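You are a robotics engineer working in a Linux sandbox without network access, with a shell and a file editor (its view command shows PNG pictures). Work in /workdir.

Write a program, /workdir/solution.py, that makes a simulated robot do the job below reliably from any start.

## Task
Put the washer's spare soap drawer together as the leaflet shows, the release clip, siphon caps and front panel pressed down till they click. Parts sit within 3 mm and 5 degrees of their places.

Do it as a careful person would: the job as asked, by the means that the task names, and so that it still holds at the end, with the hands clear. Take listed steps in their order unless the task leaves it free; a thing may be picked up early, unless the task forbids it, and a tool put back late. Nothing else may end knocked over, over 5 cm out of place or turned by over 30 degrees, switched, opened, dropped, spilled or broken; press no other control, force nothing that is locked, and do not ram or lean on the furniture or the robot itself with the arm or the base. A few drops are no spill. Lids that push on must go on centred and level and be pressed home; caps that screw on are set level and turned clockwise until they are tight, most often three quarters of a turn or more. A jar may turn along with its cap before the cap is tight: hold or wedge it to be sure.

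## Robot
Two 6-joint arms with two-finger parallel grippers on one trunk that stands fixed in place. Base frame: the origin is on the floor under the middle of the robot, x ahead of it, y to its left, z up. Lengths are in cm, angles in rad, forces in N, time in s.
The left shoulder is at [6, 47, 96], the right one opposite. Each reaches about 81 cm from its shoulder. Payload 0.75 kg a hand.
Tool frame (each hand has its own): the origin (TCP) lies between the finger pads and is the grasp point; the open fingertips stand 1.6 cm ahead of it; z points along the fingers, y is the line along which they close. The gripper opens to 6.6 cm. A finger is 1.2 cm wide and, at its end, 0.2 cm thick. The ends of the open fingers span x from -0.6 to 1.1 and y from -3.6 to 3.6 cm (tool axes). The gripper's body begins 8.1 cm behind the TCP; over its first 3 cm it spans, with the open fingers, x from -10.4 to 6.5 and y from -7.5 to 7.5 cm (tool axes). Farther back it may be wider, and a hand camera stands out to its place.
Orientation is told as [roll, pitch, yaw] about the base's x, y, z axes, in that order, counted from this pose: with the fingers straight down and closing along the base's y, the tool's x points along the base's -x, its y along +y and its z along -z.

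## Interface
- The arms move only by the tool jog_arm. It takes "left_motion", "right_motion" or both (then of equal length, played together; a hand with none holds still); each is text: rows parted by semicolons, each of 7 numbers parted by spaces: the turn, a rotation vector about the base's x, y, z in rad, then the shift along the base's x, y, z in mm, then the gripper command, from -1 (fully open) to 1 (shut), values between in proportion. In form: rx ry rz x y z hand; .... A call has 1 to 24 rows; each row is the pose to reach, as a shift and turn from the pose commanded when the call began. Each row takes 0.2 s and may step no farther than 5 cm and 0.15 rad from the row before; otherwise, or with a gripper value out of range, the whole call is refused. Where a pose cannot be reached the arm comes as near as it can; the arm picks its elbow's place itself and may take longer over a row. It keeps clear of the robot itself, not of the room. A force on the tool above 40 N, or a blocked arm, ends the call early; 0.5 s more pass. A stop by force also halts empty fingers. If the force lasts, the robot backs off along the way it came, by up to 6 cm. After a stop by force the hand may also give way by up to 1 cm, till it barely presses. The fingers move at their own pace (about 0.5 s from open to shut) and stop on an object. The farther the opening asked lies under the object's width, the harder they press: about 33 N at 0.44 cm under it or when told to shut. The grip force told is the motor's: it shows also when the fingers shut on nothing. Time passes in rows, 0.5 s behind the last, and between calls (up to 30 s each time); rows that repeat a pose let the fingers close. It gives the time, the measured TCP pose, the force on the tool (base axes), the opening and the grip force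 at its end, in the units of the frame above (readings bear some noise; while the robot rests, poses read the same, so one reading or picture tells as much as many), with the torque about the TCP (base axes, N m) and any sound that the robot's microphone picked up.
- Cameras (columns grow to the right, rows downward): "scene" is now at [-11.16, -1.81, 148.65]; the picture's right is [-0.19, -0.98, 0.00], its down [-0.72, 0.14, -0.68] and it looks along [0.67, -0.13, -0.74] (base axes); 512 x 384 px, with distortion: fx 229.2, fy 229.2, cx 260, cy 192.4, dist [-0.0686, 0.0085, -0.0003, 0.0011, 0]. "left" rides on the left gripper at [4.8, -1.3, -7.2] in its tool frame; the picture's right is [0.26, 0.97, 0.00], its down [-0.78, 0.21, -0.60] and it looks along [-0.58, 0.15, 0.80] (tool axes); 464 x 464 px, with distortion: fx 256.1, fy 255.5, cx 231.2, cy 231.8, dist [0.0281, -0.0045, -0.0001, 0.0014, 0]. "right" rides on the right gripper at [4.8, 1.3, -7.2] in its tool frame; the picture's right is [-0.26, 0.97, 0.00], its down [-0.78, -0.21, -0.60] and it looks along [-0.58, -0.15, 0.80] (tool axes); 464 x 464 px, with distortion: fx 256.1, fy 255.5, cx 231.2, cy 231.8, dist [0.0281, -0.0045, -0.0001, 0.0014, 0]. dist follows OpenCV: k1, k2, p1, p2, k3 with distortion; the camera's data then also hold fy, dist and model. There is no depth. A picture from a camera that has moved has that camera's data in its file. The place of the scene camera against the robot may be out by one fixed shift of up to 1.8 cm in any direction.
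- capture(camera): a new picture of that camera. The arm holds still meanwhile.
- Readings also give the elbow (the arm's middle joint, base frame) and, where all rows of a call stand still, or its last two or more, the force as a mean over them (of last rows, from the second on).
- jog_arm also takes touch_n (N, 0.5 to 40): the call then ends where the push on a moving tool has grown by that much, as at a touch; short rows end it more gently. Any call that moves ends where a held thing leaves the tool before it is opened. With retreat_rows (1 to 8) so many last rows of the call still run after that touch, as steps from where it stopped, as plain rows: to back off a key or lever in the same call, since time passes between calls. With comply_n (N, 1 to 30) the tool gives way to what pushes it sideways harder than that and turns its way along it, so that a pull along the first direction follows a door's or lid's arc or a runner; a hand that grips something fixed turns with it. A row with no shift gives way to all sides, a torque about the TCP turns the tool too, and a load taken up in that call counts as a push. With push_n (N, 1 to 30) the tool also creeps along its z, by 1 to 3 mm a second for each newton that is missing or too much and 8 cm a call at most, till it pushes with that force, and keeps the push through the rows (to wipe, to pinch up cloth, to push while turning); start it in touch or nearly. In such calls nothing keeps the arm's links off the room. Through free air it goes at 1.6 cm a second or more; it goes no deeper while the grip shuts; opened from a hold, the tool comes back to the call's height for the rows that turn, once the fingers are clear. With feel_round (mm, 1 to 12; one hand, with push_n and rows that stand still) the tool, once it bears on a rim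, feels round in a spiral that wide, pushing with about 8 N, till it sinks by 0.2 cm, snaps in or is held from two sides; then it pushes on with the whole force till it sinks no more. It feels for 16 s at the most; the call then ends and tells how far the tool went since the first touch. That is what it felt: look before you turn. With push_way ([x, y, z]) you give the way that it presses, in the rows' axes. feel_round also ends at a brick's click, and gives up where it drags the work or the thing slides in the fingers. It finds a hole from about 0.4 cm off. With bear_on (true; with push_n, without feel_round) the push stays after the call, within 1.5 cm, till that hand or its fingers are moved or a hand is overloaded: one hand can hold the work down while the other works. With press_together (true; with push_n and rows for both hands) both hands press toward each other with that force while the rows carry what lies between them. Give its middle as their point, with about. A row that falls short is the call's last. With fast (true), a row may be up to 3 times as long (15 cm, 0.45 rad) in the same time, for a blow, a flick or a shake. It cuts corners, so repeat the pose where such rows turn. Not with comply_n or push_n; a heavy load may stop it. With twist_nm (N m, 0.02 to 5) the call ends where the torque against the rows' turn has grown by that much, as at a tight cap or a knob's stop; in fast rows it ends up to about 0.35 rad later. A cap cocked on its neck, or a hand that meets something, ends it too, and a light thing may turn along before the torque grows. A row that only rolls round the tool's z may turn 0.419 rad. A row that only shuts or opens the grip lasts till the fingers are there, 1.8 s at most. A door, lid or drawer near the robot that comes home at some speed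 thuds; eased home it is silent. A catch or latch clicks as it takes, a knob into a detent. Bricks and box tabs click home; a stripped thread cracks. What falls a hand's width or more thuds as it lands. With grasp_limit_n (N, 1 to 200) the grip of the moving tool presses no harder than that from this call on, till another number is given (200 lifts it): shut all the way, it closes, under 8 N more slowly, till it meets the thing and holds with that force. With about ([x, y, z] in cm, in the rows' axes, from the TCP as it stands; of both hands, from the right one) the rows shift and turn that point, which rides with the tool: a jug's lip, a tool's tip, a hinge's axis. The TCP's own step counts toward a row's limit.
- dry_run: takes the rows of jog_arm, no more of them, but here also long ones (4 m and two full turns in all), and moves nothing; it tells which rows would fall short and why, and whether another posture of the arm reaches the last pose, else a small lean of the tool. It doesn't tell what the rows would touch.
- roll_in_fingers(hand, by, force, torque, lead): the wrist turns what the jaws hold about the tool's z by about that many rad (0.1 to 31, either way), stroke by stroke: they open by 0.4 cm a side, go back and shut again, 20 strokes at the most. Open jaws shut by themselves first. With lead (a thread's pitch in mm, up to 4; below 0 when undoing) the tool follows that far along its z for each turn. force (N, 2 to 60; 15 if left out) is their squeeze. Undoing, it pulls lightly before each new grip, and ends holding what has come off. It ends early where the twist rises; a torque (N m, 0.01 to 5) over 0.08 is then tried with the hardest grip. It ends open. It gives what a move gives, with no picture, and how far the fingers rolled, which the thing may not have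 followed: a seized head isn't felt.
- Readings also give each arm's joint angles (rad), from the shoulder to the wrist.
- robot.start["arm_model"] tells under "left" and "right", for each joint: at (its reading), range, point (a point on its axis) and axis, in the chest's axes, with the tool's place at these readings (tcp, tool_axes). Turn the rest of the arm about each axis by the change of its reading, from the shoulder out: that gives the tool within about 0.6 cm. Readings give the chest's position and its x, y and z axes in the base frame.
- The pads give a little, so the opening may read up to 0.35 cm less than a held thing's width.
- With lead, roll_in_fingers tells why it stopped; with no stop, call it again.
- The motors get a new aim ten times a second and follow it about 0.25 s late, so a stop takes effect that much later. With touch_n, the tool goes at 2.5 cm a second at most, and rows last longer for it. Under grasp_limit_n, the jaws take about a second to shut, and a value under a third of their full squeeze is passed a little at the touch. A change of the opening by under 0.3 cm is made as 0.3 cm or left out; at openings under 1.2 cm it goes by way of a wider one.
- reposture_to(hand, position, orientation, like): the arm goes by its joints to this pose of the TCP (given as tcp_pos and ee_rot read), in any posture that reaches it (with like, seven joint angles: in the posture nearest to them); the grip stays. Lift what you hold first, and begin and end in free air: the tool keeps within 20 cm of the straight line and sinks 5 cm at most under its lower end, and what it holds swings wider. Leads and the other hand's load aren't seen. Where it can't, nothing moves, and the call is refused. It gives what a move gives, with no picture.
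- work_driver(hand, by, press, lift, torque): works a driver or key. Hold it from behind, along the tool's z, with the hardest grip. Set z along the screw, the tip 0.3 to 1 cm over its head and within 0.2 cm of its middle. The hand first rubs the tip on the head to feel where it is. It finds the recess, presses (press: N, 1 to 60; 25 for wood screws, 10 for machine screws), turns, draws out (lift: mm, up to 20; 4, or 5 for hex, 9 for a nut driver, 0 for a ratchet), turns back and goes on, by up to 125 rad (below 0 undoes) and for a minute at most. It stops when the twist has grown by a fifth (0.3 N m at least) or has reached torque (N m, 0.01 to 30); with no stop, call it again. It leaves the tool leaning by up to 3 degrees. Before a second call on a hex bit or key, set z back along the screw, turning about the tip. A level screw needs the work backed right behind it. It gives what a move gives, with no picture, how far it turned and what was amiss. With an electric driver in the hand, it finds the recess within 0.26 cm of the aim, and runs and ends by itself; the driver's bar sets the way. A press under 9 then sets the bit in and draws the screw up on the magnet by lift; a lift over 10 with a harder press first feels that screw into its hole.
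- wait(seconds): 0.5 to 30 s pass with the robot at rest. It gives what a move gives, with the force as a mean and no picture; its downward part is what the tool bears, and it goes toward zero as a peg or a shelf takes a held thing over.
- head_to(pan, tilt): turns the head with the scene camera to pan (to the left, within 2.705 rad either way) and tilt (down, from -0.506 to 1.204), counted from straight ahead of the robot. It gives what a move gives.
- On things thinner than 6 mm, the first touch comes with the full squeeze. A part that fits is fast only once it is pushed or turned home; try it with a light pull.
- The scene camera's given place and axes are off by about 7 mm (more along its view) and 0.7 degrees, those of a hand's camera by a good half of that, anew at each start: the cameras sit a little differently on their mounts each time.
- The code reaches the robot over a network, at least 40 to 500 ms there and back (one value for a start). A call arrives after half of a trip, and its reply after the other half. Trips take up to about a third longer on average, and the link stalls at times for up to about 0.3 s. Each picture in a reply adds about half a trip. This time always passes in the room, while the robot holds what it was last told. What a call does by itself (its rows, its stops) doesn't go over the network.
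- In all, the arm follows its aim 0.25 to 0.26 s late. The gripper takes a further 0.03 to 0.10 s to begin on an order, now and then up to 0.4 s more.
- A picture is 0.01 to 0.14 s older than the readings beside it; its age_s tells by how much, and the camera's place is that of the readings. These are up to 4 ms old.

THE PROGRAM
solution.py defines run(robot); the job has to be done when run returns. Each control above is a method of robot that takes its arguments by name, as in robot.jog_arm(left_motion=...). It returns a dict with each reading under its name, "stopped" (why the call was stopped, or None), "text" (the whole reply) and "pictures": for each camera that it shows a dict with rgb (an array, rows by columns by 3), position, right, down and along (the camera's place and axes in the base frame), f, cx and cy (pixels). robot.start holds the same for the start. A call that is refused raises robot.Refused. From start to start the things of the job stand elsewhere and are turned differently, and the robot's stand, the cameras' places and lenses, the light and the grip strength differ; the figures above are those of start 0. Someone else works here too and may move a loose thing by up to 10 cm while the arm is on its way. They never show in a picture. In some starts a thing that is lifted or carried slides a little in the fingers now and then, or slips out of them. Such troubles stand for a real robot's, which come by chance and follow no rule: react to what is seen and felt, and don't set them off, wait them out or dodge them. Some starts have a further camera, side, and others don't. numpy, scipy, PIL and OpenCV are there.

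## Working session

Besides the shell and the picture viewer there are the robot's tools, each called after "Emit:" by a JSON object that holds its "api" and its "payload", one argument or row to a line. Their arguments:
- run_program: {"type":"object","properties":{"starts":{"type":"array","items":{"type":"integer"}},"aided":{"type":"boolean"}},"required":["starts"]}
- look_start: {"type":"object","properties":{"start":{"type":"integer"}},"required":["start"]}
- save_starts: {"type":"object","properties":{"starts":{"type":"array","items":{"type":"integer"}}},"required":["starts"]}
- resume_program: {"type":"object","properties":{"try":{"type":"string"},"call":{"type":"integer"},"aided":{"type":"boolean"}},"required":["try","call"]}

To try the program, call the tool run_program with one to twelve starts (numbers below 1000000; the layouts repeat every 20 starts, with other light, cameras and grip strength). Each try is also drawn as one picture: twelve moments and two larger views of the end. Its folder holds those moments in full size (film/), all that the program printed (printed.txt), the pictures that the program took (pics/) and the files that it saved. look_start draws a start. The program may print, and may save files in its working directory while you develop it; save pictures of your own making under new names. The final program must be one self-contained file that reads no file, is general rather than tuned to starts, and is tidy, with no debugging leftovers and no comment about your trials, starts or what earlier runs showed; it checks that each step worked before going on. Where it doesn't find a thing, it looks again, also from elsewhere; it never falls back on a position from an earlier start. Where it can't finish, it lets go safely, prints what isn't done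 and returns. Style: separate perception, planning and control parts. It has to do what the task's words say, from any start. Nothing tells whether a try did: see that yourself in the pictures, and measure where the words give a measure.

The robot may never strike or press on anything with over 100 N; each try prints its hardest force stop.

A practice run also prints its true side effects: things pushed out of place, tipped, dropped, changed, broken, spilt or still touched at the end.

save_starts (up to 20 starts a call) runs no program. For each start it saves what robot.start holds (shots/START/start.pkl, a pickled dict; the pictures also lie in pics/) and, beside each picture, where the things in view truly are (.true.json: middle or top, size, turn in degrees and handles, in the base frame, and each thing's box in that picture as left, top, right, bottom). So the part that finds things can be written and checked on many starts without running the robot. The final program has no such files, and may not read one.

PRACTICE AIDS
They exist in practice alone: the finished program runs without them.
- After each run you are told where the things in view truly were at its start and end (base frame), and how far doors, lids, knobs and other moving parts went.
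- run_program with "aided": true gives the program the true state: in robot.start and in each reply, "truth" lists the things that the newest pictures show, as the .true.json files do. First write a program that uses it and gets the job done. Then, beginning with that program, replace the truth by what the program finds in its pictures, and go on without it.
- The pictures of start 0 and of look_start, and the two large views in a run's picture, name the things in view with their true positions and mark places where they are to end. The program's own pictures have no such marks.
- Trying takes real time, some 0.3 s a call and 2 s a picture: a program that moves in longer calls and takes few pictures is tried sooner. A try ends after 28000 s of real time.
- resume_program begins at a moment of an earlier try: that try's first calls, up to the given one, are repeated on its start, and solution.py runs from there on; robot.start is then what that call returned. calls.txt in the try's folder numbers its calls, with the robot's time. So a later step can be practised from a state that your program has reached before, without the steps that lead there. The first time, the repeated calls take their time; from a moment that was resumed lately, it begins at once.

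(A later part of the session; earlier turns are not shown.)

Emit:
{"api": "run_program", "payload": {
  "starts": [140,160,161,164,167,168,170,173,174,175,178,179],
  "aided": true
}}

```text
start 140: the program ran to its end; ended at 789 s after 423 calls; force stops 0; side effects: none; picture: runs/026_start140/film.png
truly, at the start (base frame, cm): soap drawer body middle [48.7, 5.2, 76.4], turned -88.0 degrees; softener insert middle [30.8, 21.6, 75.9], turned 63.0 degrees; bleach insert middle [36.9, -14.0, 75.9], turned 108.0 degrees; liquid detergent gate middle [53.0, 20.1, 76.8], turned 124.0 degrees; siphon cap middle [39.1, -6.9, 76.4], turned -20.0 degrees; siphon cap middle [52.9, -10.0, 74.9], turned 0.0 degrees; release clip middle [58.7, -15.0, 75.1], turned -35.0 degrees; drawer front panel middle [30.5, 1.1, 77.6], turned -89.0 degrees; almond nougat box middle [35.0, 35.0, 75.3], turned -88.0 degrees; saffron tin middle [49.5, 35.5, 75.2], turned -95.0 degrees; olive soap box middle [34.0, 43.8, 75.7], turned -88.0 degrees
truly, at the end (base frame, cm): soap drawer body middle [48.5, 5.3, 76.4], turned -89.0 degrees; softener insert middle [43.7, 4.0, 76.9], turned -89.0 degrees; bleach insert middle [42.6, -0.9, 76.9], turned -89.0 degrees; liquid detergent gate middle [51.8, 10.1, 77.2], turned 92.0 degrees; siphon cap middle [46.1, 4.0, 78.0], turned 27.0 degrees; siphon cap middle [43.8, -0.9, 78.0], turned -37.0 degrees; release clip middle [54.9, 4.2, 77.7], turned 92.0 degrees; drawer front panel middle [37.6, 5.1, 77.7], turned -89.0 degrees; olive soap box middle [34.0, 43.8, 75.7], turned -88.0 degrees; almond nougat box middle [35.0, 35.0, 75.3], turned -88.0 degrees; sewing kit tin middle [48.0, 44.0, 75.2], turned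 -92.0 degrees; saffron tin middle [49.5, 35.5, 75.2], turned -95.0 degrees
truly, parts that move: brown parcel carton back bottom flap turns from 90 (shut) to 0 (open) degrees: 0 at the start, 0 to 0 on the way, 0 at the end; brown parcel carton right wall turns from 90 (shut) to 0 (open) degrees: 2 at the start, 2 to 2 on the way, 2 at the end; brown parcel carton back wall turns from 90 (shut) to 0 (open) degrees: 178 at the start, 178 to 178 on the way, 178 at the end; brown parcel carton right top flap turns from 90 (shut) to 0 (open) degrees: -0 at the start, -0 to -0 on the way, -0 at the end; brown parcel carton back top flap turns from 90 (shut) to 0 (open) degrees: 0 at the start, 0 to 0 on the way, 0 at the end; brown parcel carton right bottom flap turns from 90 (shut) to 0 (open) degrees: -0 at the start, -0 to -0 on the way, -0 at the end
release clip: the release clip is no longer there
calls 424 pics 79 cpu 92

start 160: the program ran to its end; ended at 636 s after 381 calls; force stops 0; side effects: none; picture: runs/026_start160/film.png
truly, at the start (base frame, cm): soap drawer body middle [48.7, 5.2, 76.4], turned -88.0 degrees; softener insert middle [30.8, 21.6, 75.9], turned 63.0 degrees; bleach insert middle [36.9, -14.0, 75.9], turned 108.0 degrees; liquid detergent gate middle [53.0, 20.1, 76.8], turned 124.0 degrees; siphon cap middle [39.1, -6.9, 76.4], turned -20.0 degrees; siphon cap middle [52.9, -10.0, 74.9], turned 0.0 degrees; release clip middle [58.7, -15.0, 75.1], turned -35.0 degrees; drawer front panel middle [30.5, 1.1, 77.6], turned -89.0 degrees; almond nougat box middle [35.0, 35.0, 75.3], turned -88.0 degrees; saffron tin middle [49.5, 35.5, 75.2], turned -95.0 degrees; olive soap box middle [34.0, 43.8, 75.7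], turned -88.0 degrees
truly, at the end (base frame, cm): soap drawer body middle [48.3, 5.5, 76.4], turned -88.0 degrees; softener insert middle [43.6, 4.0, 76.9], turned -88.0 degrees; bleach insert middle [42.5, -0.8, 76.9], turned -88.0 degrees; liquid detergent gate middle [51.5, 10.3, 77.2], turned 93.0 degrees; siphon cap middle [46.0, 4.1, 78.0], turned -3.0 degrees; siphon cap middle [43.7, -0.8, 78.0], turned -31.0 degrees; release clip middle [54.7, 4.4, 77.7], turned 93.0 degrees; drawer front panel middle [37.4, 5.0, 77.7], turned -88.0 degrees; olive soap box middle [34.0, 43.8, 75.7], turned -88.0 degrees; almond nougat box middle [35.0, 35.0, 75.3], turned -88.0 degrees; sewing kit tin middle [48.0, 44.0, 75.2], turned -92.0 degrees; saffron tin middle [49.5, 35.5, 75.2], turned -95.0 degrees; brown parcel carton back bottom flap middle [31.6, 62.5, 75.2], turned to 0.0 degrees (shut 90.0, open 0.0); brown parcel carton back wall middle [41.0, 62.5, 75.2], turned to 178.0 degrees (shut 90.0, open 0.0); brown parcel carton back top flap middle [50.4, 62.5, 75.2], turned to 0.0 degrees (shut 90.0, open 0.0)
truly, parts that move: brown parcel carton back bottom flap turns from 90 (shut) to 0 (open) degrees: 0 at the start, 0 to 0 on the way, 0 at the end; brown parcel carton right wall turns from 90 (shut) to 0 (open) degrees: 2 at the start, 2 to 2 on the way, 2 at the end; brown parcel carton back wall turns from 90 (shut) to 0 (open) degrees: 178 at the start, 178 to 178 on the way, 178 at the end; brown parcel carton right top flap turns from 90 (shut) to 0 (open) degrees: -0 at the start, -0 to -0 on the way, -0 at the end; brown parcel carton back top flap turns from 90 (shut) to 0 (open) degrees: 0 at the start, 0 to 0 on the way, 0 at the end
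calls 382 pics 68 cpu 76

start 161: the program ran to its end; ended at 955 s after 493 calls; force stops 0; side effects: none; picture: runs/026_start161/film.png
truly, at the start (base frame, cm): soap drawer body middle [55.5, 11.8, 76.4], turned 3.0 degrees; softener insert middle [39.9, 22.4, 75.9], turned -43.0 degrees; bleach insert middle [34.4, -12.5, 75.9], turned -84.0 degrees; liquid detergent gate middle [40.5, 8.9, 76.8], turned 106.0 degrees; siphon cap middle [43.0, -11.8, 74.9], turned -105.0 degrees; siphon cap middle [53.6, -14.2, 74.9], turned -100.0 degrees; release clip middle [50.5, -3.2, 75.1], turned 90.0 degrees; drawer front panel middle [31.1, 3.4, 75.2], turned 89.0 degrees; almond nougat box middle [35.0, 35.0, 75.3], turned -88.0 degrees; saffron tin middle [49.5, 35.5, 75.2], turned -95.0 degrees; olive soap box middle [34.0, 43.8, 75.7], turned -88.0 degrees
truly, at the end (base frame, cm): soap drawer body middle [53.2, 15.2, 76.4], turned -15.0 degrees; softener insert middle [53.2, 10.3, 76.9], turned -14.0 degrees; bleach insert middle [57.4, 7.9, 76.9], turned -14.0 degrees; liquid detergent gate middle [49.5, 19.6, 77.2], turned 165.0 degrees; siphon cap middle [53.8, 12.6, 78.0], turned -53.0 degrees; siphon cap middle [57.7, 9.1, 78.0], turned -48.0 degrees; release clip middle [56.0, 21.0, 77.7], turned 166.0 degrees; drawer front panel middle [50.4, 4.6, 77.7], turned -15.0 degrees; olive soap box middle [34.0, 43.8, 75.7], turned -88.0 degrees; almond nougat box middle [35.0, 35.0, 75.3], turned -88.0 degrees; sewing kit tin middle [48.0, 44.0, 75.2], turned -92.0 degrees; saffron tin middle [49.5, 35.5, 75.2], turned -95.0 degrees; brown parcel carton back bottom flap middle [31.6, 62.5, 75.2], turned to 0.0 degrees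 (shut 90.0, open 0.0); brown parcel carton right wall middle [41.0, 59.0, 74.5], turned to 2.0 degrees (shut 90.0, open 0.0); brown parcel carton back wall middle [41.0, 62.5, 75.2], turned to 178.0 degrees (shut 90.0, open 0.0); brown parcel carton right top flap middle [50.0, 59.0, 74.5], turned to -0.0 degrees (shut 90.0, open 0.0)
truly, parts that move: brown parcel carton right top flap turns from 90 (shut) to 0 (open) degrees: -0 at the start, -0 to -0 on the way, -0 at the end; brown parcel carton right wall turns from 90 (shut) to 0 (open) degrees: 2 at the start, 2 to 2 on the way, 2 at the end; brown parcel carton back top flap turns from 90 (shut) to 0 (open) degrees: 0 at the start, 0 to 0 on the way, 0 at the end; brown parcel carton back wall turns from 90 (shut) to 0 (open) degrees: 178 at the start, 178 to 178 on the way, 178 at the end; brown parcel carton back bottom flap turns from 90 (shut) to 0 (open) degrees: 0 at the start, 0 to 0 on the way, 0 at the end
front panel: stopped in row 8 (left hand): the held thing left the tool; the commanded pose is now the measured one
calls 494 pics 83 cpu 86

start 164: the program ran to its end; ended at 816 s after 431 calls; force stops 0; side effects: none; picture: runs/026_start164/film.png
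truly, at the start (base frame, cm): soap drawer body middle [48.6, -0.7, 76.4], turned 79.0 degrees; softener insert middle [47.6, 14.2, 75.9], turned -83.0 degrees; bleach insert middle [32.4, -19.6, 75.9], turned -57.0 degrees; liquid detergent gate middle [33.3, 13.2, 76.8], turned 172.0 degrees; siphon cap middle [55.4, -18.0, 76.4], turned -5.0 degrees; siphon cap middle [46.1, -21.5, 74.9], turned -127.0 degrees; release clip middle [59.4, -22.7, 75.1], turned -100.0 degrees; drawer front panel middle [30.9, -1.2, 77.6], turned -76.0 degrees; almond nougat box middle [35.0, 25.0, 75.3], turned -88.0 degrees; saffron tin middle [49.5, 25.5, 75.2], turned -95.0 degrees; olive soap box middle [34.0, 33.8, 75.7], turned -88.0 degrees; sewing kit tin middle [48.0, 34.0, 75.2], turned -92.0 degrees
truly, at the end (base frame, cm): soap drawer body middle [48.3, -0.9, 76.4], turned 80.0 degrees; softener insert middle [53.3, -0.4, 76.9], turned 80.0 degrees; bleach insert middle [55.3, 4.0, 76.9], turned 80.0 degrees; liquid detergent gate middle [44.2, -4.9, 77.2], turned -100.0 degrees; siphon cap middle [50.9, 0.0, 78.0], turned -76.0 degrees; siphon cap middle [54.1, 4.2, 78.0], turned -133.0 degrees; release clip middle [42.3, 1.5, 77.7], turned -100.0 degrees; drawer front panel middle [59.0, -2.8, 77.7], turned 80.0 degrees; olive soap box middle [34.0, 33.8, 75.7], turned -88.0 degrees; brown parcel carton right bottom flap middle [32.0, 49.0, 74.5], turned to -0.0 degrees (shut 90.0, open 0.0); brown parcel carton back bottom flap middle [31.6, 52.5, 75.2], turned to 0.0 degrees (shut 90.0, open 0.0); almond nougat box middle [35.0, 25.0, 75.3], turned -88.0 degrees; brown parcel carton back wall middle [41.0, 52.5, 75.2], turned to 178.0 degrees (shut 90.0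, open 0.0); sewing kit tin middle [48.0, 34.0, 75.2], turned -92.0 degrees; saffron tin middle [49.5, 25.5, 75.2], turned -95.0 degrees; brown parcel carton back top flap middle [50.4, 52.5, 75.2], turned to 0.0 degrees (shut 90.0, open 0.0)
truly, parts that move: brown parcel carton right bottom flap turns from 90 (shut) to 0 (open) degrees: -0 at the start, -0 to -0 on the way, -0 at the end; brown parcel carton right wall turns from 90 (shut) to 0 (open) degrees: 2 at the start, 2 to 2 on the way, 2 at the end; brown parcel carton right top flap turns from 90 (shut) to 0 (open) degrees: -0 at the start, -0 to -0 on the way, -0 at the end; brown parcel carton back top flap turns from 90 (shut) to 0 (open) degrees: 0 at the start, 0 to 0 on the way, 0 at the end; brown parcel carton back wall turns from 90 (shut) to 0 (open) degrees: 178 at the start, 178 to 178 on the way, 178 at the end; brown parcel carton back bottom flap turns from 90 (shut) to 0 (open) degrees: 0 at the start, 0 to 0 on the way, 0 at the end
calls 432 pics 77 cpu 85

start 167: the program ran to its end; ended at 636 s after 395 calls; force stops 0; side effects: none; picture: runs/026_start167/film.png
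truly, at the start (base frame, cm): soap drawer body middle [50.1, 2.7, 76.4], turned -92.0 degrees; softener insert middle [31.5, 18.3, 75.9], turned -115.0 degrees; bleach insert middle [30.7, -13.7, 75.9], turned 168.0 degrees; liquid detergent gate middle [51.3, 21.5, 76.8], turned -20.0 degrees; siphon cap middle [42.9, -9.2, 76.4], turned 26.0 degrees; siphon cap middle [48.7, -14.7, 74.9], turned 29.0 degrees; release clip middle [62.3, -12.1, 75.1], turned 110.0 degrees; drawer front panel middle [34.1, 1.7, 77.6], turned -75.0 degrees; almond nougat box middle [35.0, 35.0, 75.3], turned -88.0 degrees; saffron tin middle [49.5, 35.5, 75.2], turned -95.0 degrees; olive soap box middle [34.0, 43.8, 75.7], turned -88.0 degrees; sewing kit tin middle [48.0, 44.0, 75.2], turned -92.0 degrees
truly, at the end (base frame, cm): soap drawer body middle [49.2, 2.2, 76.4], turned -91.0 degrees; softener insert middle [44.5, 1.0, 76.9], turned -91.0 degrees; bleach insert middle [43.2, -3.7, 76.9], turned -91.0 degrees; liquid detergent gate middle [52.7, 6.8, 77.2], turned -91.0 degrees; siphon cap middle [46.8, 1.0, 78.0], turned -4.0 degrees; siphon cap middle [44.3, -3.7, 78.0], turned -69.0 degrees; release clip middle [55.6, 0.8, 77.7], turned -90.0 degrees; drawer front panel middle [38.3, 2.4, 77.7], turned -91.0 degrees; olive soap box middle [34.0, 43.8, 75.7], turned -88.0 degrees; almond nougat box middle [35.0, 35.0, 75.3], turned -88.0 degrees; sewing kit tin middle [48.0, 44.0, 75.2], turned -92.0 degrees; saffron tin middle [49.5, 35.5, 75.2], turned -95.0 degrees
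truly, parts that move: brown parcel carton back bottom flap turns from 90 (shut) to 0 (open) degrees: 0 at the start, 0 to 0 on the way, 0 at the end; brown parcel carton right wall turns from 90 (shut) to 0 (open) degrees: 2 at the start, 2 to 2 on the way, 2 at the end; brown parcel carton back wall turns from 90 (shut) to 0 (open) degrees: 178 at the start, 178 to 178 on the way, 178 at the end; brown parcel carton right top flap turns from 90 (shut) to 0 (open) degrees: -0 at the start, -0 to -0 on the way, -0 at the end; brown parcel carton back top flap turns from 90 (shut) to 0 (open) degrees: 0 at the start, 0 to 0 on the way, 0 at the end; brown parcel carton right bottom flap turns from 90 (shut) to 0 (open) degrees: -0 at the start, -0 to -0 on the way, -0 at the end
calls 396 pics 73 cpu 79

start 168: the program ran to its end; ended at 796 s after 429 calls; force stops 1, the hardest at 43 N; side effects: none; picture: runs/026_start168/film.png
truly, at the start (base frame, cm): soap drawer body middle [57.0, 1.9, 76.4], turned -99.0 degrees; softener insert middle [53.9, 20.6, 75.9], turned -75.0 degrees; bleach insert middle [44.9, -18.6, 75.9], turned -166.0 degrees; liquid detergent gate middle [32.5, 14.4, 76.8], turned 88.0 degrees; siphon cap middle [55.0, -13.9, 76.4], turned 0.0 degrees; siphon cap middle [57.9, -20.1, 76.4], turned -33.0 degrees; release clip middle [60.0, -15.2, 75.1], turned 142.0 degrees; drawer front panel middle [39.4, -0.5, 75.2], turned 89.0 degrees; almond nougat box middle [40.0, 30.0, 75.3], turned -88.0 degrees
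truly, at the end (base frame, cm): soap drawer body middle [44.6, 7.9, 76.4], turned -98.0 degrees; softener insert middle [39.6, 7.2, 76.9], turned -98.0 degrees; bleach insert middle [37.8, 2.9, 76.9], turned -98.0 degrees; liquid detergent gate middle [48.6, 12.1, 77.2], turned -98.0 degrees; siphon cap middle [41.9, 6.9, 78.0], turned 42.0 degrees; siphon cap middle [39.0, 2.7, 78.0], turned 4.0 degrees; release clip middle [50.7, 5.7, 77.7], turned -98.0 degrees; drawer front panel middle [33.8, 9.5, 77.7], turned -98.0 degrees; olive soap box middle [39.0, 38.8, 75.7], turned -88.0 degrees; almond nougat box middle [40.0, 30.0, 75.3], turned -88.0 degrees; brown parcel carton back bottom flap middle [36.6, 57.5, 75.2], turned to 0.0 degrees (shut 90.0, open 0.0); sewing kit tin middle [53.0, 39.0, 75.2], turned -92.0 degrees; brown parcel carton back wall middle [46.0, 57.5, 75.2], turned to 178.0 degrees (shut 90.0, open 0.0); saffron tin middle [54.5, 30.5, 75.2], turned -95.0 degrees
truly, parts that move: brown parcel carton right wall turns from 90 (shut) to 0 (open) degrees: 2 at the start, 2 to 2 on the way, 2 at the end; brown parcel carton right top flap turns from 90 (shut) to 0 (open) degrees: -0 at the start, -0 to -0 on the way, -0 at the end; brown parcel carton back wall turns from 90 (shut) to 0 (open) degrees: 178 at the start, 178 to 178 on the way, 178 at the end; brown parcel carton back top flap turns from 90 (shut) to 0 (open) degrees: 0 at the start, 0 to 0 on the way, 0 at the end; brown parcel carton right bottom flap turns from 90 (shut) to 0 (open) degrees: -0 at the start, -0 to -0 on the way, -0 at the end; brown parcel carton back bottom flap turns from 90 (shut) to 0 (open) degrees: 0 at the start, 0 to 0 on the way, 0 at the end
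calls 430 pics 80 cpu 99

start 170: the program ran to its end; ended at 888 s after 448 calls; force stops 0; side effects: none; picture: runs/026_start170/film.png
truly, at the start (base frame, cm): soap drawer body middle [53.7, -1.1, 76.4], turned -88.0 degrees; softener insert middle [43.6, 14.5, 75.9], turned -91.0 degrees; bleach insert middle [34.2, -18.4, 75.9], turned -42.0 degrees; liquid detergent gate middle [44.3, 21.9, 76.8], turned -136.0 degrees; siphon cap middle [40.3, -5.8, 76.4], turned 20.0 degrees; siphon cap middle [53.5, -20.8, 76.4], turned 6.0 degrees; release clip middle [58.8, -15.4, 75.1], turned -105.0 degrees; drawer front panel middle [35.7, 5.2, 77.6], turned -89.0 degrees; almond nougat box middle [40.0, 30.0, 75.3], turned -88.0 degrees
truly, at the end (base frame, cm): soap drawer body middle [51.9, 1.4, 76.4], turned -64.0 degrees; softener insert middle [48.2, -1.8, 76.9], turned -65.0 degrees; bleach insert middle [49.1, -6.6, 76.9], turned -65.0 degrees; liquid detergent gate middle [52.9, 7.2, 77.2], turned -64.0 degrees; siphon cap middle [50.1, -6.1, 78.0], turned 120.0 degrees; siphon cap middle [50.3, -0.8, 78.0], turned -43.0 degrees; release clip middle [58.2, 3.0, 77.7], turned -64.0 degrees; drawer front panel middle [42.1, -3.3, 77.7], turned -65.0 degrees; olive soap box middle [39.0, 38.8, 75.7], turned -88.0 degrees; almond nougat box middle [40.0, 30.0, 75.3], turned -88.0 degrees; brown parcel carton right bottom flap middle [37.0, 54.0, 74.5], turned to -0.0 degrees (shut 90.0, open 0.0); brown parcel carton back bottom flap middle [36.6, 57.5, 75.2], turned to 0.0 degrees (shut 90.0, open 0.0); brown parcel carton right wall middle [46.0, 54.0, 74.5], turned to 2.0 degrees (shut 90.0, open 0.0); sewing kit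 tin middle [53.0, 39.0, 75.2], turned -92.0 degrees; brown parcel carton back wall middle [46.0, 57.5, 75.2], turned to 178.0 degrees (shut 90.0, open 0.0); saffron tin middle [54.5, 30.5, 75.2], turned -95.0 degrees
truly, parts that move: brown parcel carton right wall turns from 90 (shut) to 0 (open) degrees: 2 at the start, 2 to 2 on the way, 2 at the end; brown parcel carton right bottom flap turns from 90 (shut) to 0 (open) degrees: -0 at the start, -0 to -0 on the way, -0 at the end; brown parcel carton back wall turns from 90 (shut) to 0 (open) degrees: 178 at the start, 178 to 178 on the way, 178 at the end; brown parcel carton back bottom flap turns from 90 (shut) to 0 (open) degrees: 0 at the start, 0 to 0 on the way, 0 at the end
release clip: the release clip is no longer there
calls 449 pics 78 cpu 91

start 173: the program ran to its end; ended at 1003 s after 494 calls; force stops 0; side effects: none; picture: runs/026_start173/film.png
truly, at the start (base frame, cm): soap drawer body middle [50.1, 3.1, 76.4], turned -92.0 degrees; softener insert middle [25.4, 9.7, 75.9], turned 173.0 degrees; bleach insert middle [36.4, -12.7, 75.9], turned -97.0 degrees; liquid detergent gate middle [44.9, 21.1, 76.8], turned -15.0 degrees; siphon cap middle [44.0, -12.6, 76.4], turned -14.0 degrees; siphon cap middle [50.9, -12.5, 76.4], turned -11.0 degrees; release clip middle [56.8, -12.3, 75.1], turned 127.0 degrees; drawer front panel middle [32.5, 4.0, 77.6], turned -83.0 degrees; almond nougat box middle [35.0, 35.0, 75.3], turned -88.0 degrees; saffron tin middle [49.5, 35.5, 75.2], turned -95.0 degrees; olive soap box middle [34.0, 43.8, 75.7], turned -88.0 degrees
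truly, at the end (base frame, cm): soap drawer body middle [50.3, 8.2, 76.4], turned -98.0 degrees; softener insert middle [46.2, 13.8, 77.0], turned -98.0 degrees; bleach insert middle [43.5, 3.0, 76.9], turned -98.0 degrees; liquid detergent gate middle [54.3, 12.3, 77.2], turned 82.0 degrees; siphon cap middle [44.6, 2.8, 78.0], turned -125.0 degrees; siphon cap middle [48.7, 14.4, 77.5], turned -12.0 degrees; release clip middle [56.4, 6.0, 77.7], turned -98.0 degrees; drawer front panel middle [39.5, 9.7, 77.7], turned -98.0 degrees; olive soap box middle [34.0, 43.8, 75.7], turned -88.0 degrees; almond nougat box middle [35.0, 35.0, 75.3], turned -88.0 degrees; sewing kit tin middle [48.0, 44.0, 75.2], turned -92.0 degrees; saffron tin middle [49.5, 35.5, 75.2], turned -95.0 degrees; brown parcel carton back bottom flap middle [31.6, 62.5, 75.2], turned to 0.0 degrees (shut 90.0, open 0.0); brown parcel carton back wall middle [41.0, 62.5, 75.2], turned to 178.0 degrees (shut 90.0, open 0.0); brown parcel carton right top flap middle [50.0, 59.0, 74.5], turned to -0.0 degrees (shut 90.0, open 0.0); brown parcel carton back top flap middle [50.4, 62.5, 75.2], turned to 0.0 degrees (shut 90.0, open 0.0)
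truly, parts that move: brown parcel carton back bottom flap turns from 90 (shut) to 0 (open) degrees: 0 at the start, 0 to 0 on the way, 0 at the end; brown parcel carton right wall turns from 90 (shut) to 0 (open) degrees: 2 at the start, 2 to 2 on the way, 2 at the end; brown parcel carton back wall turns from 90 (shut) to 0 (open) degrees: 178 at the start, 178 to 178 on the way, 178 at the end; brown parcel carton right top flap turns from 90 (shut) to 0 (open) degrees: -0 at the start, -0 to -0 on the way, -0 at the end; brown parcel carton back top flap turns from 90 (shut) to 0 (open) degrees: 0 at the start, 0 to 0 on the way, 0 at the end
softener's siphon cap: the drawer's body is no longer there
calls 495 pics 98 cpu 79

start 174: the program ran to its end; ended at 631 s after 319 calls; force stops 0; side effects: none; picture: runs/026_start174/film.png
truly, at the start (base frame, cm): soap drawer body middle [48.3, -0.2, 76.4], turned -104.0 degrees; softener insert middle [30.8, 19.0, 75.9], turned -96.0 degrees; bleach insert middle [35.2, -18.2, 75.9], turned -43.0 degrees; liquid detergent gate middle [61.0, 16.8, 76.8], turned -126.0 degrees; siphon cap middle [44.4, -17.6, 76.4], turned 22.0 degrees; siphon cap middle [51.7, -21.4, 76.4], turned 11.0 degrees; release clip middle [55.9, -16.9, 75.1], turned 167.0 degrees; drawer front panel middle [30.5, -3.1, 77.6], turned -72.0 degrees; almond nougat box middle [35.0, 30.0, 75.3], turned -88.0 degrees; saffron tin middle [49.5, 30.5, 75.2], turned -95.0 degrees; olive soap box middle [34.0, 38.8, 75.7], turned -88.0 degrees; sewing kit tin middle [48.0, 39.0, 75.2], turned -92.0 degrees; soap drawer leaflet middle [75.8, 0.4, 87.3], turned -93.0 degrees
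truly, at the end (base frame, cm): soap drawer body middle [47.8, -0.4, 76.4], turned -104.0 degrees; softener insert middle [42.8, -0.6, 76.9], turned -104.0 degrees; bleach insert middle [40.7, -4.8, 76.9], turned -104.0 degrees; liquid detergent gate middle [52.2, 3.3, 77.2], turned -104.0 degrees; siphon cap middle [41.8, -5.1, 78.0], turned 24.0 degrees; siphon cap middle [45.1, -1.1, 78.0], turned 23.0 degrees; release clip middle [53.7, -3.2, 77.7], turned -104.0 degrees; drawer front panel middle [37.3, 2.1, 77.7], turned -104.0 degrees; olive soap box middle [34.0, 38.8, 75.7], turned -88.0 degrees; almond nougat box middle [35.0, 30.0, 75.3], turned -88.0 degrees; brown parcel carton right bottom flap middle [32.0, 54.0, 74.5], turned to -0.0 degrees (shut 90.0, open 0.0); brown parcel carton back bottom flap middle [31.6, 57.5, 75.2], turned to 0.0 degrees (shut 90.0, open 0.0); sewing kit tin middle [48.0, 39.0, 75.2], turned -92.0 degrees; brown parcel carton back wall middle [41.0, 57.5, 75.2], turned to 178.0 degrees (shut 90.0, open 0.0); saffron tin middle [49.5, 30.5, 75.2], turned -95.0 degrees; brown parcel carton back top flap middle [50.4, 57.5, 75.2], turned to 0.0 degrees (shut 90.0, open 0.0)
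truly, parts that move: brown parcel carton right wall turns from 90 (shut) to 0 (open) degrees: 2 at the start, 2 to 2 on the way, 2 at the end; brown parcel carton right bottom flap turns from 90 (shut) to 0 (open) degrees: -0 at the start, -0 to -0 on the way, -0 at the end; brown parcel carton back wall turns from 90 (shut) to 0 (open) degrees: 178 at the start, 178 to 178 on the way, 178 at the end; brown parcel carton back bottom flap turns from 90 (shut) to 0 (open) degrees: 0 at the start, 0 to 0 on the way, 0 at the end; brown parcel carton back top flap turns from 90 (shut) to 0 (open) degrees: 0 at the start, 0 to 0 on the way, 0 at the end
calls 320 pics 61 cpu 63

start 175: the program ran to its end; ended at 800 s after 392 calls; force stops 0; side effects: none; picture: runs/026_start175/film.png
truly, at the start (base frame, cm): soap drawer body middle [50.2, 17.5, 76.4], turned -90.0 degrees; softener insert middle [26.8, 21.4, 75.9], turned 18.0 degrees; bleach insert middle [39.6, -4.8, 75.9], turned 82.0 degrees; liquid detergent gate middle [43.5, 35.5, 76.8], turned -116.0 degrees; siphon cap middle [48.1, 3.7, 76.4], turned -31.0 degrees; siphon cap middle [53.4, 2.2, 74.9], turned -68.0 degrees; release clip middle [60.4, 4.5, 75.1], turned 152.0 degrees; drawer front panel middle [34.4, 12.3, 75.2], turned 87.0 degrees; almond nougat box middle [35.0, 45.0, 75.3], turned -88.0 degrees; saffron tin middle [49.5, 45.5, 75.2], turned -95.0 degrees; olive soap box middle [34.0, 53.8, 75.7], turned -88.0 degrees
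truly, at the end (base frame, cm): soap drawer body middle [49.5, 23.8, 76.4], turned -90.0 degrees; softener insert middle [44.7, 22.5, 76.9], turned -90.0 degrees; bleach insert middle [43.5, 17.8, 76.9], turned -90.0 degrees; liquid detergent gate middle [52.8, 28.4, 77.2], turned -90.0 degrees; siphon cap middle [47.0, 22.5, 78.0], turned -30.0 degrees; siphon cap middle [44.7, 17.8, 78.0], turned -27.0 degrees; release clip middle [55.9, 22.4, 77.7], turned 90.0 degrees; drawer front panel middle [38.6, 23.8, 77.7], turned -90.0 degrees; almond nougat box middle [35.0, 45.0, 75.3], turned -88.0 degrees; olive soap box middle [34.0, 53.8, 75.7], turned -88.0 degrees; saffron tin middle [49.5, 45.5, 75.2], turned -95.0 degrees; sewing kit tin middle [48.0, 54.0, 75.2], turned -92.0 degrees
truly, parts that move: brown parcel carton right top flap turns from 90 (shut) to 0 (open) degrees: -0 at the start, -0 to -0 on the way, -0 at the end; brown parcel carton right wall turns from 90 (shut) to 0 (open) degrees: 2 at the start, 2 to 2 on the way, 2 at the end; brown parcel carton back top flap turns from 90 (shut) to 0 (open) degrees: 0 at the start, 0 to 0 on the way, 0 at the end; brown parcel carton back wall turns from 90 (shut) to 0 (open) degrees: 178 at the start, 178 to 178 on the way, 178 at the end; brown parcel carton back bottom flap turns from 90 (shut) to 0 (open) degrees: 0 at the start, 0 to 0 on the way, 0 at the end; brown parcel carton right bottom flap turns from 90 (shut) to 0 (open) degrees: -0 at the start, -0 to -0 on the way, -0 at the end
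front panel: stopped in row 5 (left hand): the held thing left the tool; the commanded pose is now the measured one
calls 393 pics 75 cpu 82

start 178: the program ran to its end; ended at 588 s after 361 calls; force stops 0; side effects: none; picture: runs/026_start178/film.png
truly, at the start (base frame, cm): soap drawer body middle [56.7, 0.4, 76.4], turned -100.0 degrees; softener insert middle [45.6, 21.2, 75.9], turned -94.0 degrees; bleach insert middle [39.3, -9.6, 75.9], turned -116.0 degrees; liquid detergent gate middle [57.8, 21.9, 76.8], turned 111.0 degrees; siphon cap middle [46.3, -12.5, 76.4], turned 12.0 degrees; siphon cap middle [47.1, -17.4, 76.4], turned 26.0 degrees; release clip middle [60.7, -17.5, 75.1], turned -96.0 degrees; drawer front panel middle [35.3, 5.5, 75.2], turned 72.0 degrees; almond nougat box middle [40.0, 30.0, 75.3], turned -88.0 degrees; olive soap box middle [39.0, 38.8, 75.7], turned -88.0 degrees; saffron tin middle [54.5, 30.5, 75.2], turned -95.0 degrees; sewing kit tin middle [53.0, 39.0, 75.2], turned -92.0 degrees
truly, at the end (base frame, cm): soap drawer body middle [53.4, -1.1, 76.4], turned -122.0 degrees; softener insert middle [48.7, 0.4, 76.9], turned -122.0 degrees; bleach insert middle [45.2, -2.9, 76.9], turned -122.0 degrees; liquid detergent gate middle [58.8, 1.2, 77.2], turned 58.0 degrees; siphon cap middle [46.1, -3.5, 78.0], turned -6.0 degrees; siphon cap middle [50.7, -0.8, 78.0], turned -80.0 degrees; release clip middle [58.1, -5.6, 77.7], turned -122.0 degrees; drawer front panel middle [44.2, 4.8, 77.7], turned -122.0 degrees; olive soap box middle [39.0, 38.8, 75.7], turned -88.0 degrees; almond nougat box middle [40.0, 30.0, 75.3], turned -88.0 degrees; brown parcel carton back bottom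 flap middle [36.6, 57.5, 75.2], turned to 0.0 degrees (shut 90.0, open 0.0); sewing kit tin middle [53.0, 39.0, 75.2], turned -92.0 degrees; brown parcel carton back wall middle [46.0, 57.5, 75.2], turned to 178.0 degrees (shut 90.0, open 0.0); saffron tin middle [54.5, 30.5, 75.2], turned -95.0 degrees
truly, parts that move: brown parcel carton back wall turns from 90 (shut) to 0 (open) degrees: 178 at the start, 178 to 178 on the way, 178 at the end; brown parcel carton back top flap turns from 90 (shut) to 0 (open) degrees: 0 at the start, 0 to 0 on the way, 0 at the end; brown parcel carton right wall turns from 90 (shut) to 0 (open) degrees: 2 at the start, 2 to 2 on the way, 2 at the end; brown parcel carton right top flap turns from 90 (shut) to 0 (open) degrees: -0 at the start, -0 to -0 on the way, -0 at the end; brown parcel carton back bottom flap turns from 90 (shut) to 0 (open) degrees: 0 at the start, 0 to 0 on the way, 0 at the end
calls 362 pics 68 cpu 80

start 179: the program ran to its end; ended at 829 s after 460 calls; force stops 0; side effects: none; picture: runs/026_start179/film.png
truly, at the start (base frame, cm): soap drawer body middle [50.2, 6.6, 76.4], turned 0.0 degrees; softener insert middle [33.1, 19.2, 75.9], turned 139.0 degrees; bleach insert middle [34.7, -14.4, 75.9], turned 170.0 degrees; liquid detergent gate middle [47.8, 24.2, 76.8], turned 170.0 degrees; siphon cap middle [43.1, -7.0, 76.4], turned -15.0 degrees; siphon cap middle [46.4, -13.4, 74.9], turned 75.0 degrees; release clip middle [58.5, -14.4, 75.1], turned -120.0 degrees; drawer front panel middle [30.4, 1.4, 75.2], turned 105.0 degrees; almond nougat box middle [35.0, 35.0, 75.3], turned -88.0 degrees; saffron tin middle [49.5, 35.5, 75.2], turned -95.0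 degrees; olive soap box middle [34.0, 43.8, 75.7], turned -88.0 degrees; sewing kit tin middle [48.0, 44.0, 75.2], turned -92.0 degrees; soap drawer leaflet middle [74.9, 14.5, 87.3], turned -85.0 degrees
truly, at the end (base frame, cm): soap drawer body middle [48.9, 7.1, 76.4], turned 0.0 degrees; softener insert middle [50.3, 2.4, 76.9], turned 0.0 degrees; bleach insert middle [55.0, 1.1, 76.9], turned 1.0 degrees; liquid detergent gate middle [44.3, 10.4, 77.2], turned 0.0 degrees; siphon cap middle [50.3, 4.7, 78.0], turned 16.0 degrees; siphon cap middle [54.9, 2.3, 78.0], turned -20.0 degrees; release clip middle [50.2, 13.5, 77.7], turned 0.0 degrees; drawer front panel middle [49.0, -3.8, 77.7], turned 1.0 degrees; olive soap box middle [34.0, 43.8, 75.7], turned -88.0 degrees; almond nougat box middle [35.0, 35.0, 75.3], turned -88.0 degrees; sewing kit tin middle [48.0, 44.0, 75.2], turned -92.0 degrees; saffron tin middle [49.5, 35.5, 75.2], turned -95.0 degrees; brown parcel carton back bottom flap middle [31.6, 62.5, 75.2], turned to 0.0 degrees (shut 90.0, open 0.0); brown parcel carton back wall middle [41.0, 62.5, 75.2], turned to 178.0 degrees (shut 90.0, open 0.0); brown parcel carton back top flap middle [50.4, 62.5, 75.2], turned to 0.0 degrees (shut 90.0, open 0.0)
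truly, parts that move: brown parcel carton back wall turns from 90 (shut) to 0 (open) degrees: 178 at the start, 178 to 178 on the way, 178 at the end; brown parcel carton back top flap turns from 90 (shut) to 0 (open) degrees: 0 at the start, 0 to 0 on the way, 0 at the end; brown parcel carton back bottom flap turns from 90 (shut) to 0 (open) degrees: 0 at the start, 0 to 0 on the way, 0 at the end; brown parcel carton right top flap turns from 90 (shut) to 0 (open) degrees: -0 at the start, -0 to -0 on the way, -0 at the end; brown parcel carton right wall turns from 90 (shut) to 0 (open) degrees: 2 at the start, 2 to 2 on the way, 2 at the end; brown parcel carton right bottom flap turns from 90 (shut) to 0 (open) degrees: -0 at the start, -0 to -0 on the way, -0 at the end
calls 461 pics 77 cpu 71
```

```bash
cd /workdir && python3 tools/chk.py '026*'; wc -l src/*.py
```

```text
026_start140 t 789.2 worst 0.12 ok snaps 4 thud 0 blocked 0 tips 0 stops 0
      !! release clip: the release clip is no longer there
026_start160 t 635.6 worst 0.14 ok snaps 4 thud 0 blocked 0 tips 0 stops 0
026_start161 t 954.9 worst 0.13 ok snaps 4 thud 0 blocked 0 tips 1 stops 2
      slide drawer body [-1.5  3. ] 12.0
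      !! front panel: stopped in row 8 (left hand): the held thing left the tool; the commanded pose is now the measured one
026_start164 t 816.0 worst 0.07 ok snaps 4 thud 0 blocked 0 tips 0 stops 0
026_start167 t 636.1 worst 0.12 ok snaps 4 thud 0 blocked 0 tips 0 stops 0
026_start168 t 795.8 worst 0.11 ok snaps 4 thud 0 blocked 0 tips 1 stops 1
      slide drawer body [-12.   6.] 0.0
      slide drawer body [-12.   6.] 0.0
026_start170 t 887.4 worst 0.12 ok snaps 4 thud 0 blocked 0 tips 0 stops 0
      slide drawer body [-1.5  3. ] 24.0
      !! release clip: the release clip is no longer there
026_start173 t 1002.8 worst 6.28 BAD {'ener insert0': array([ 6.3, 64. ,  0. ]), 'siphon cap0': array([5.4, 0. , 0. ])} snaps 4 thud 0 blocked 0 tips 5 stops 0
      !! softener's siphon cap: the drawer's body is no longer there
026_start174 t 631.2 worst 0.18 ok snaps 4 thud 0 blocked 0 tips 0 stops 0
026_start175 t 799.5 worst 0.11 ok snaps 4 thud 0 blocked 0 tips 0 stops 2
      slide drawer body [0. 6.] 0.0
      !! front panel: stopped in row 5 (left hand): the held thing left the tool; the commanded pose is now the measured one
026_start178 t 587.8 worst 0.13 ok snaps 4 thud 0 blocked 0 tips 0 stops 0
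      slide drawer body [-3.  -1.5] 24.0
026_start179 t 828.6 worst 0.14 ok snaps 4 thud 0 blocked 0 tips 0 stops 0
    80 src/a_geometry.py
   100 src/b_shape.py
   164 src/c_parts.py
   143 src/d_view.py
    47 src/e_hand.py
   121 src/f_arm.py
   254 src/g_find.py
   193 src/h_eyes.py
   579 src/i_plan.py
   192 src/j_control.py
   462 src/k_job.py
  2335 total
```

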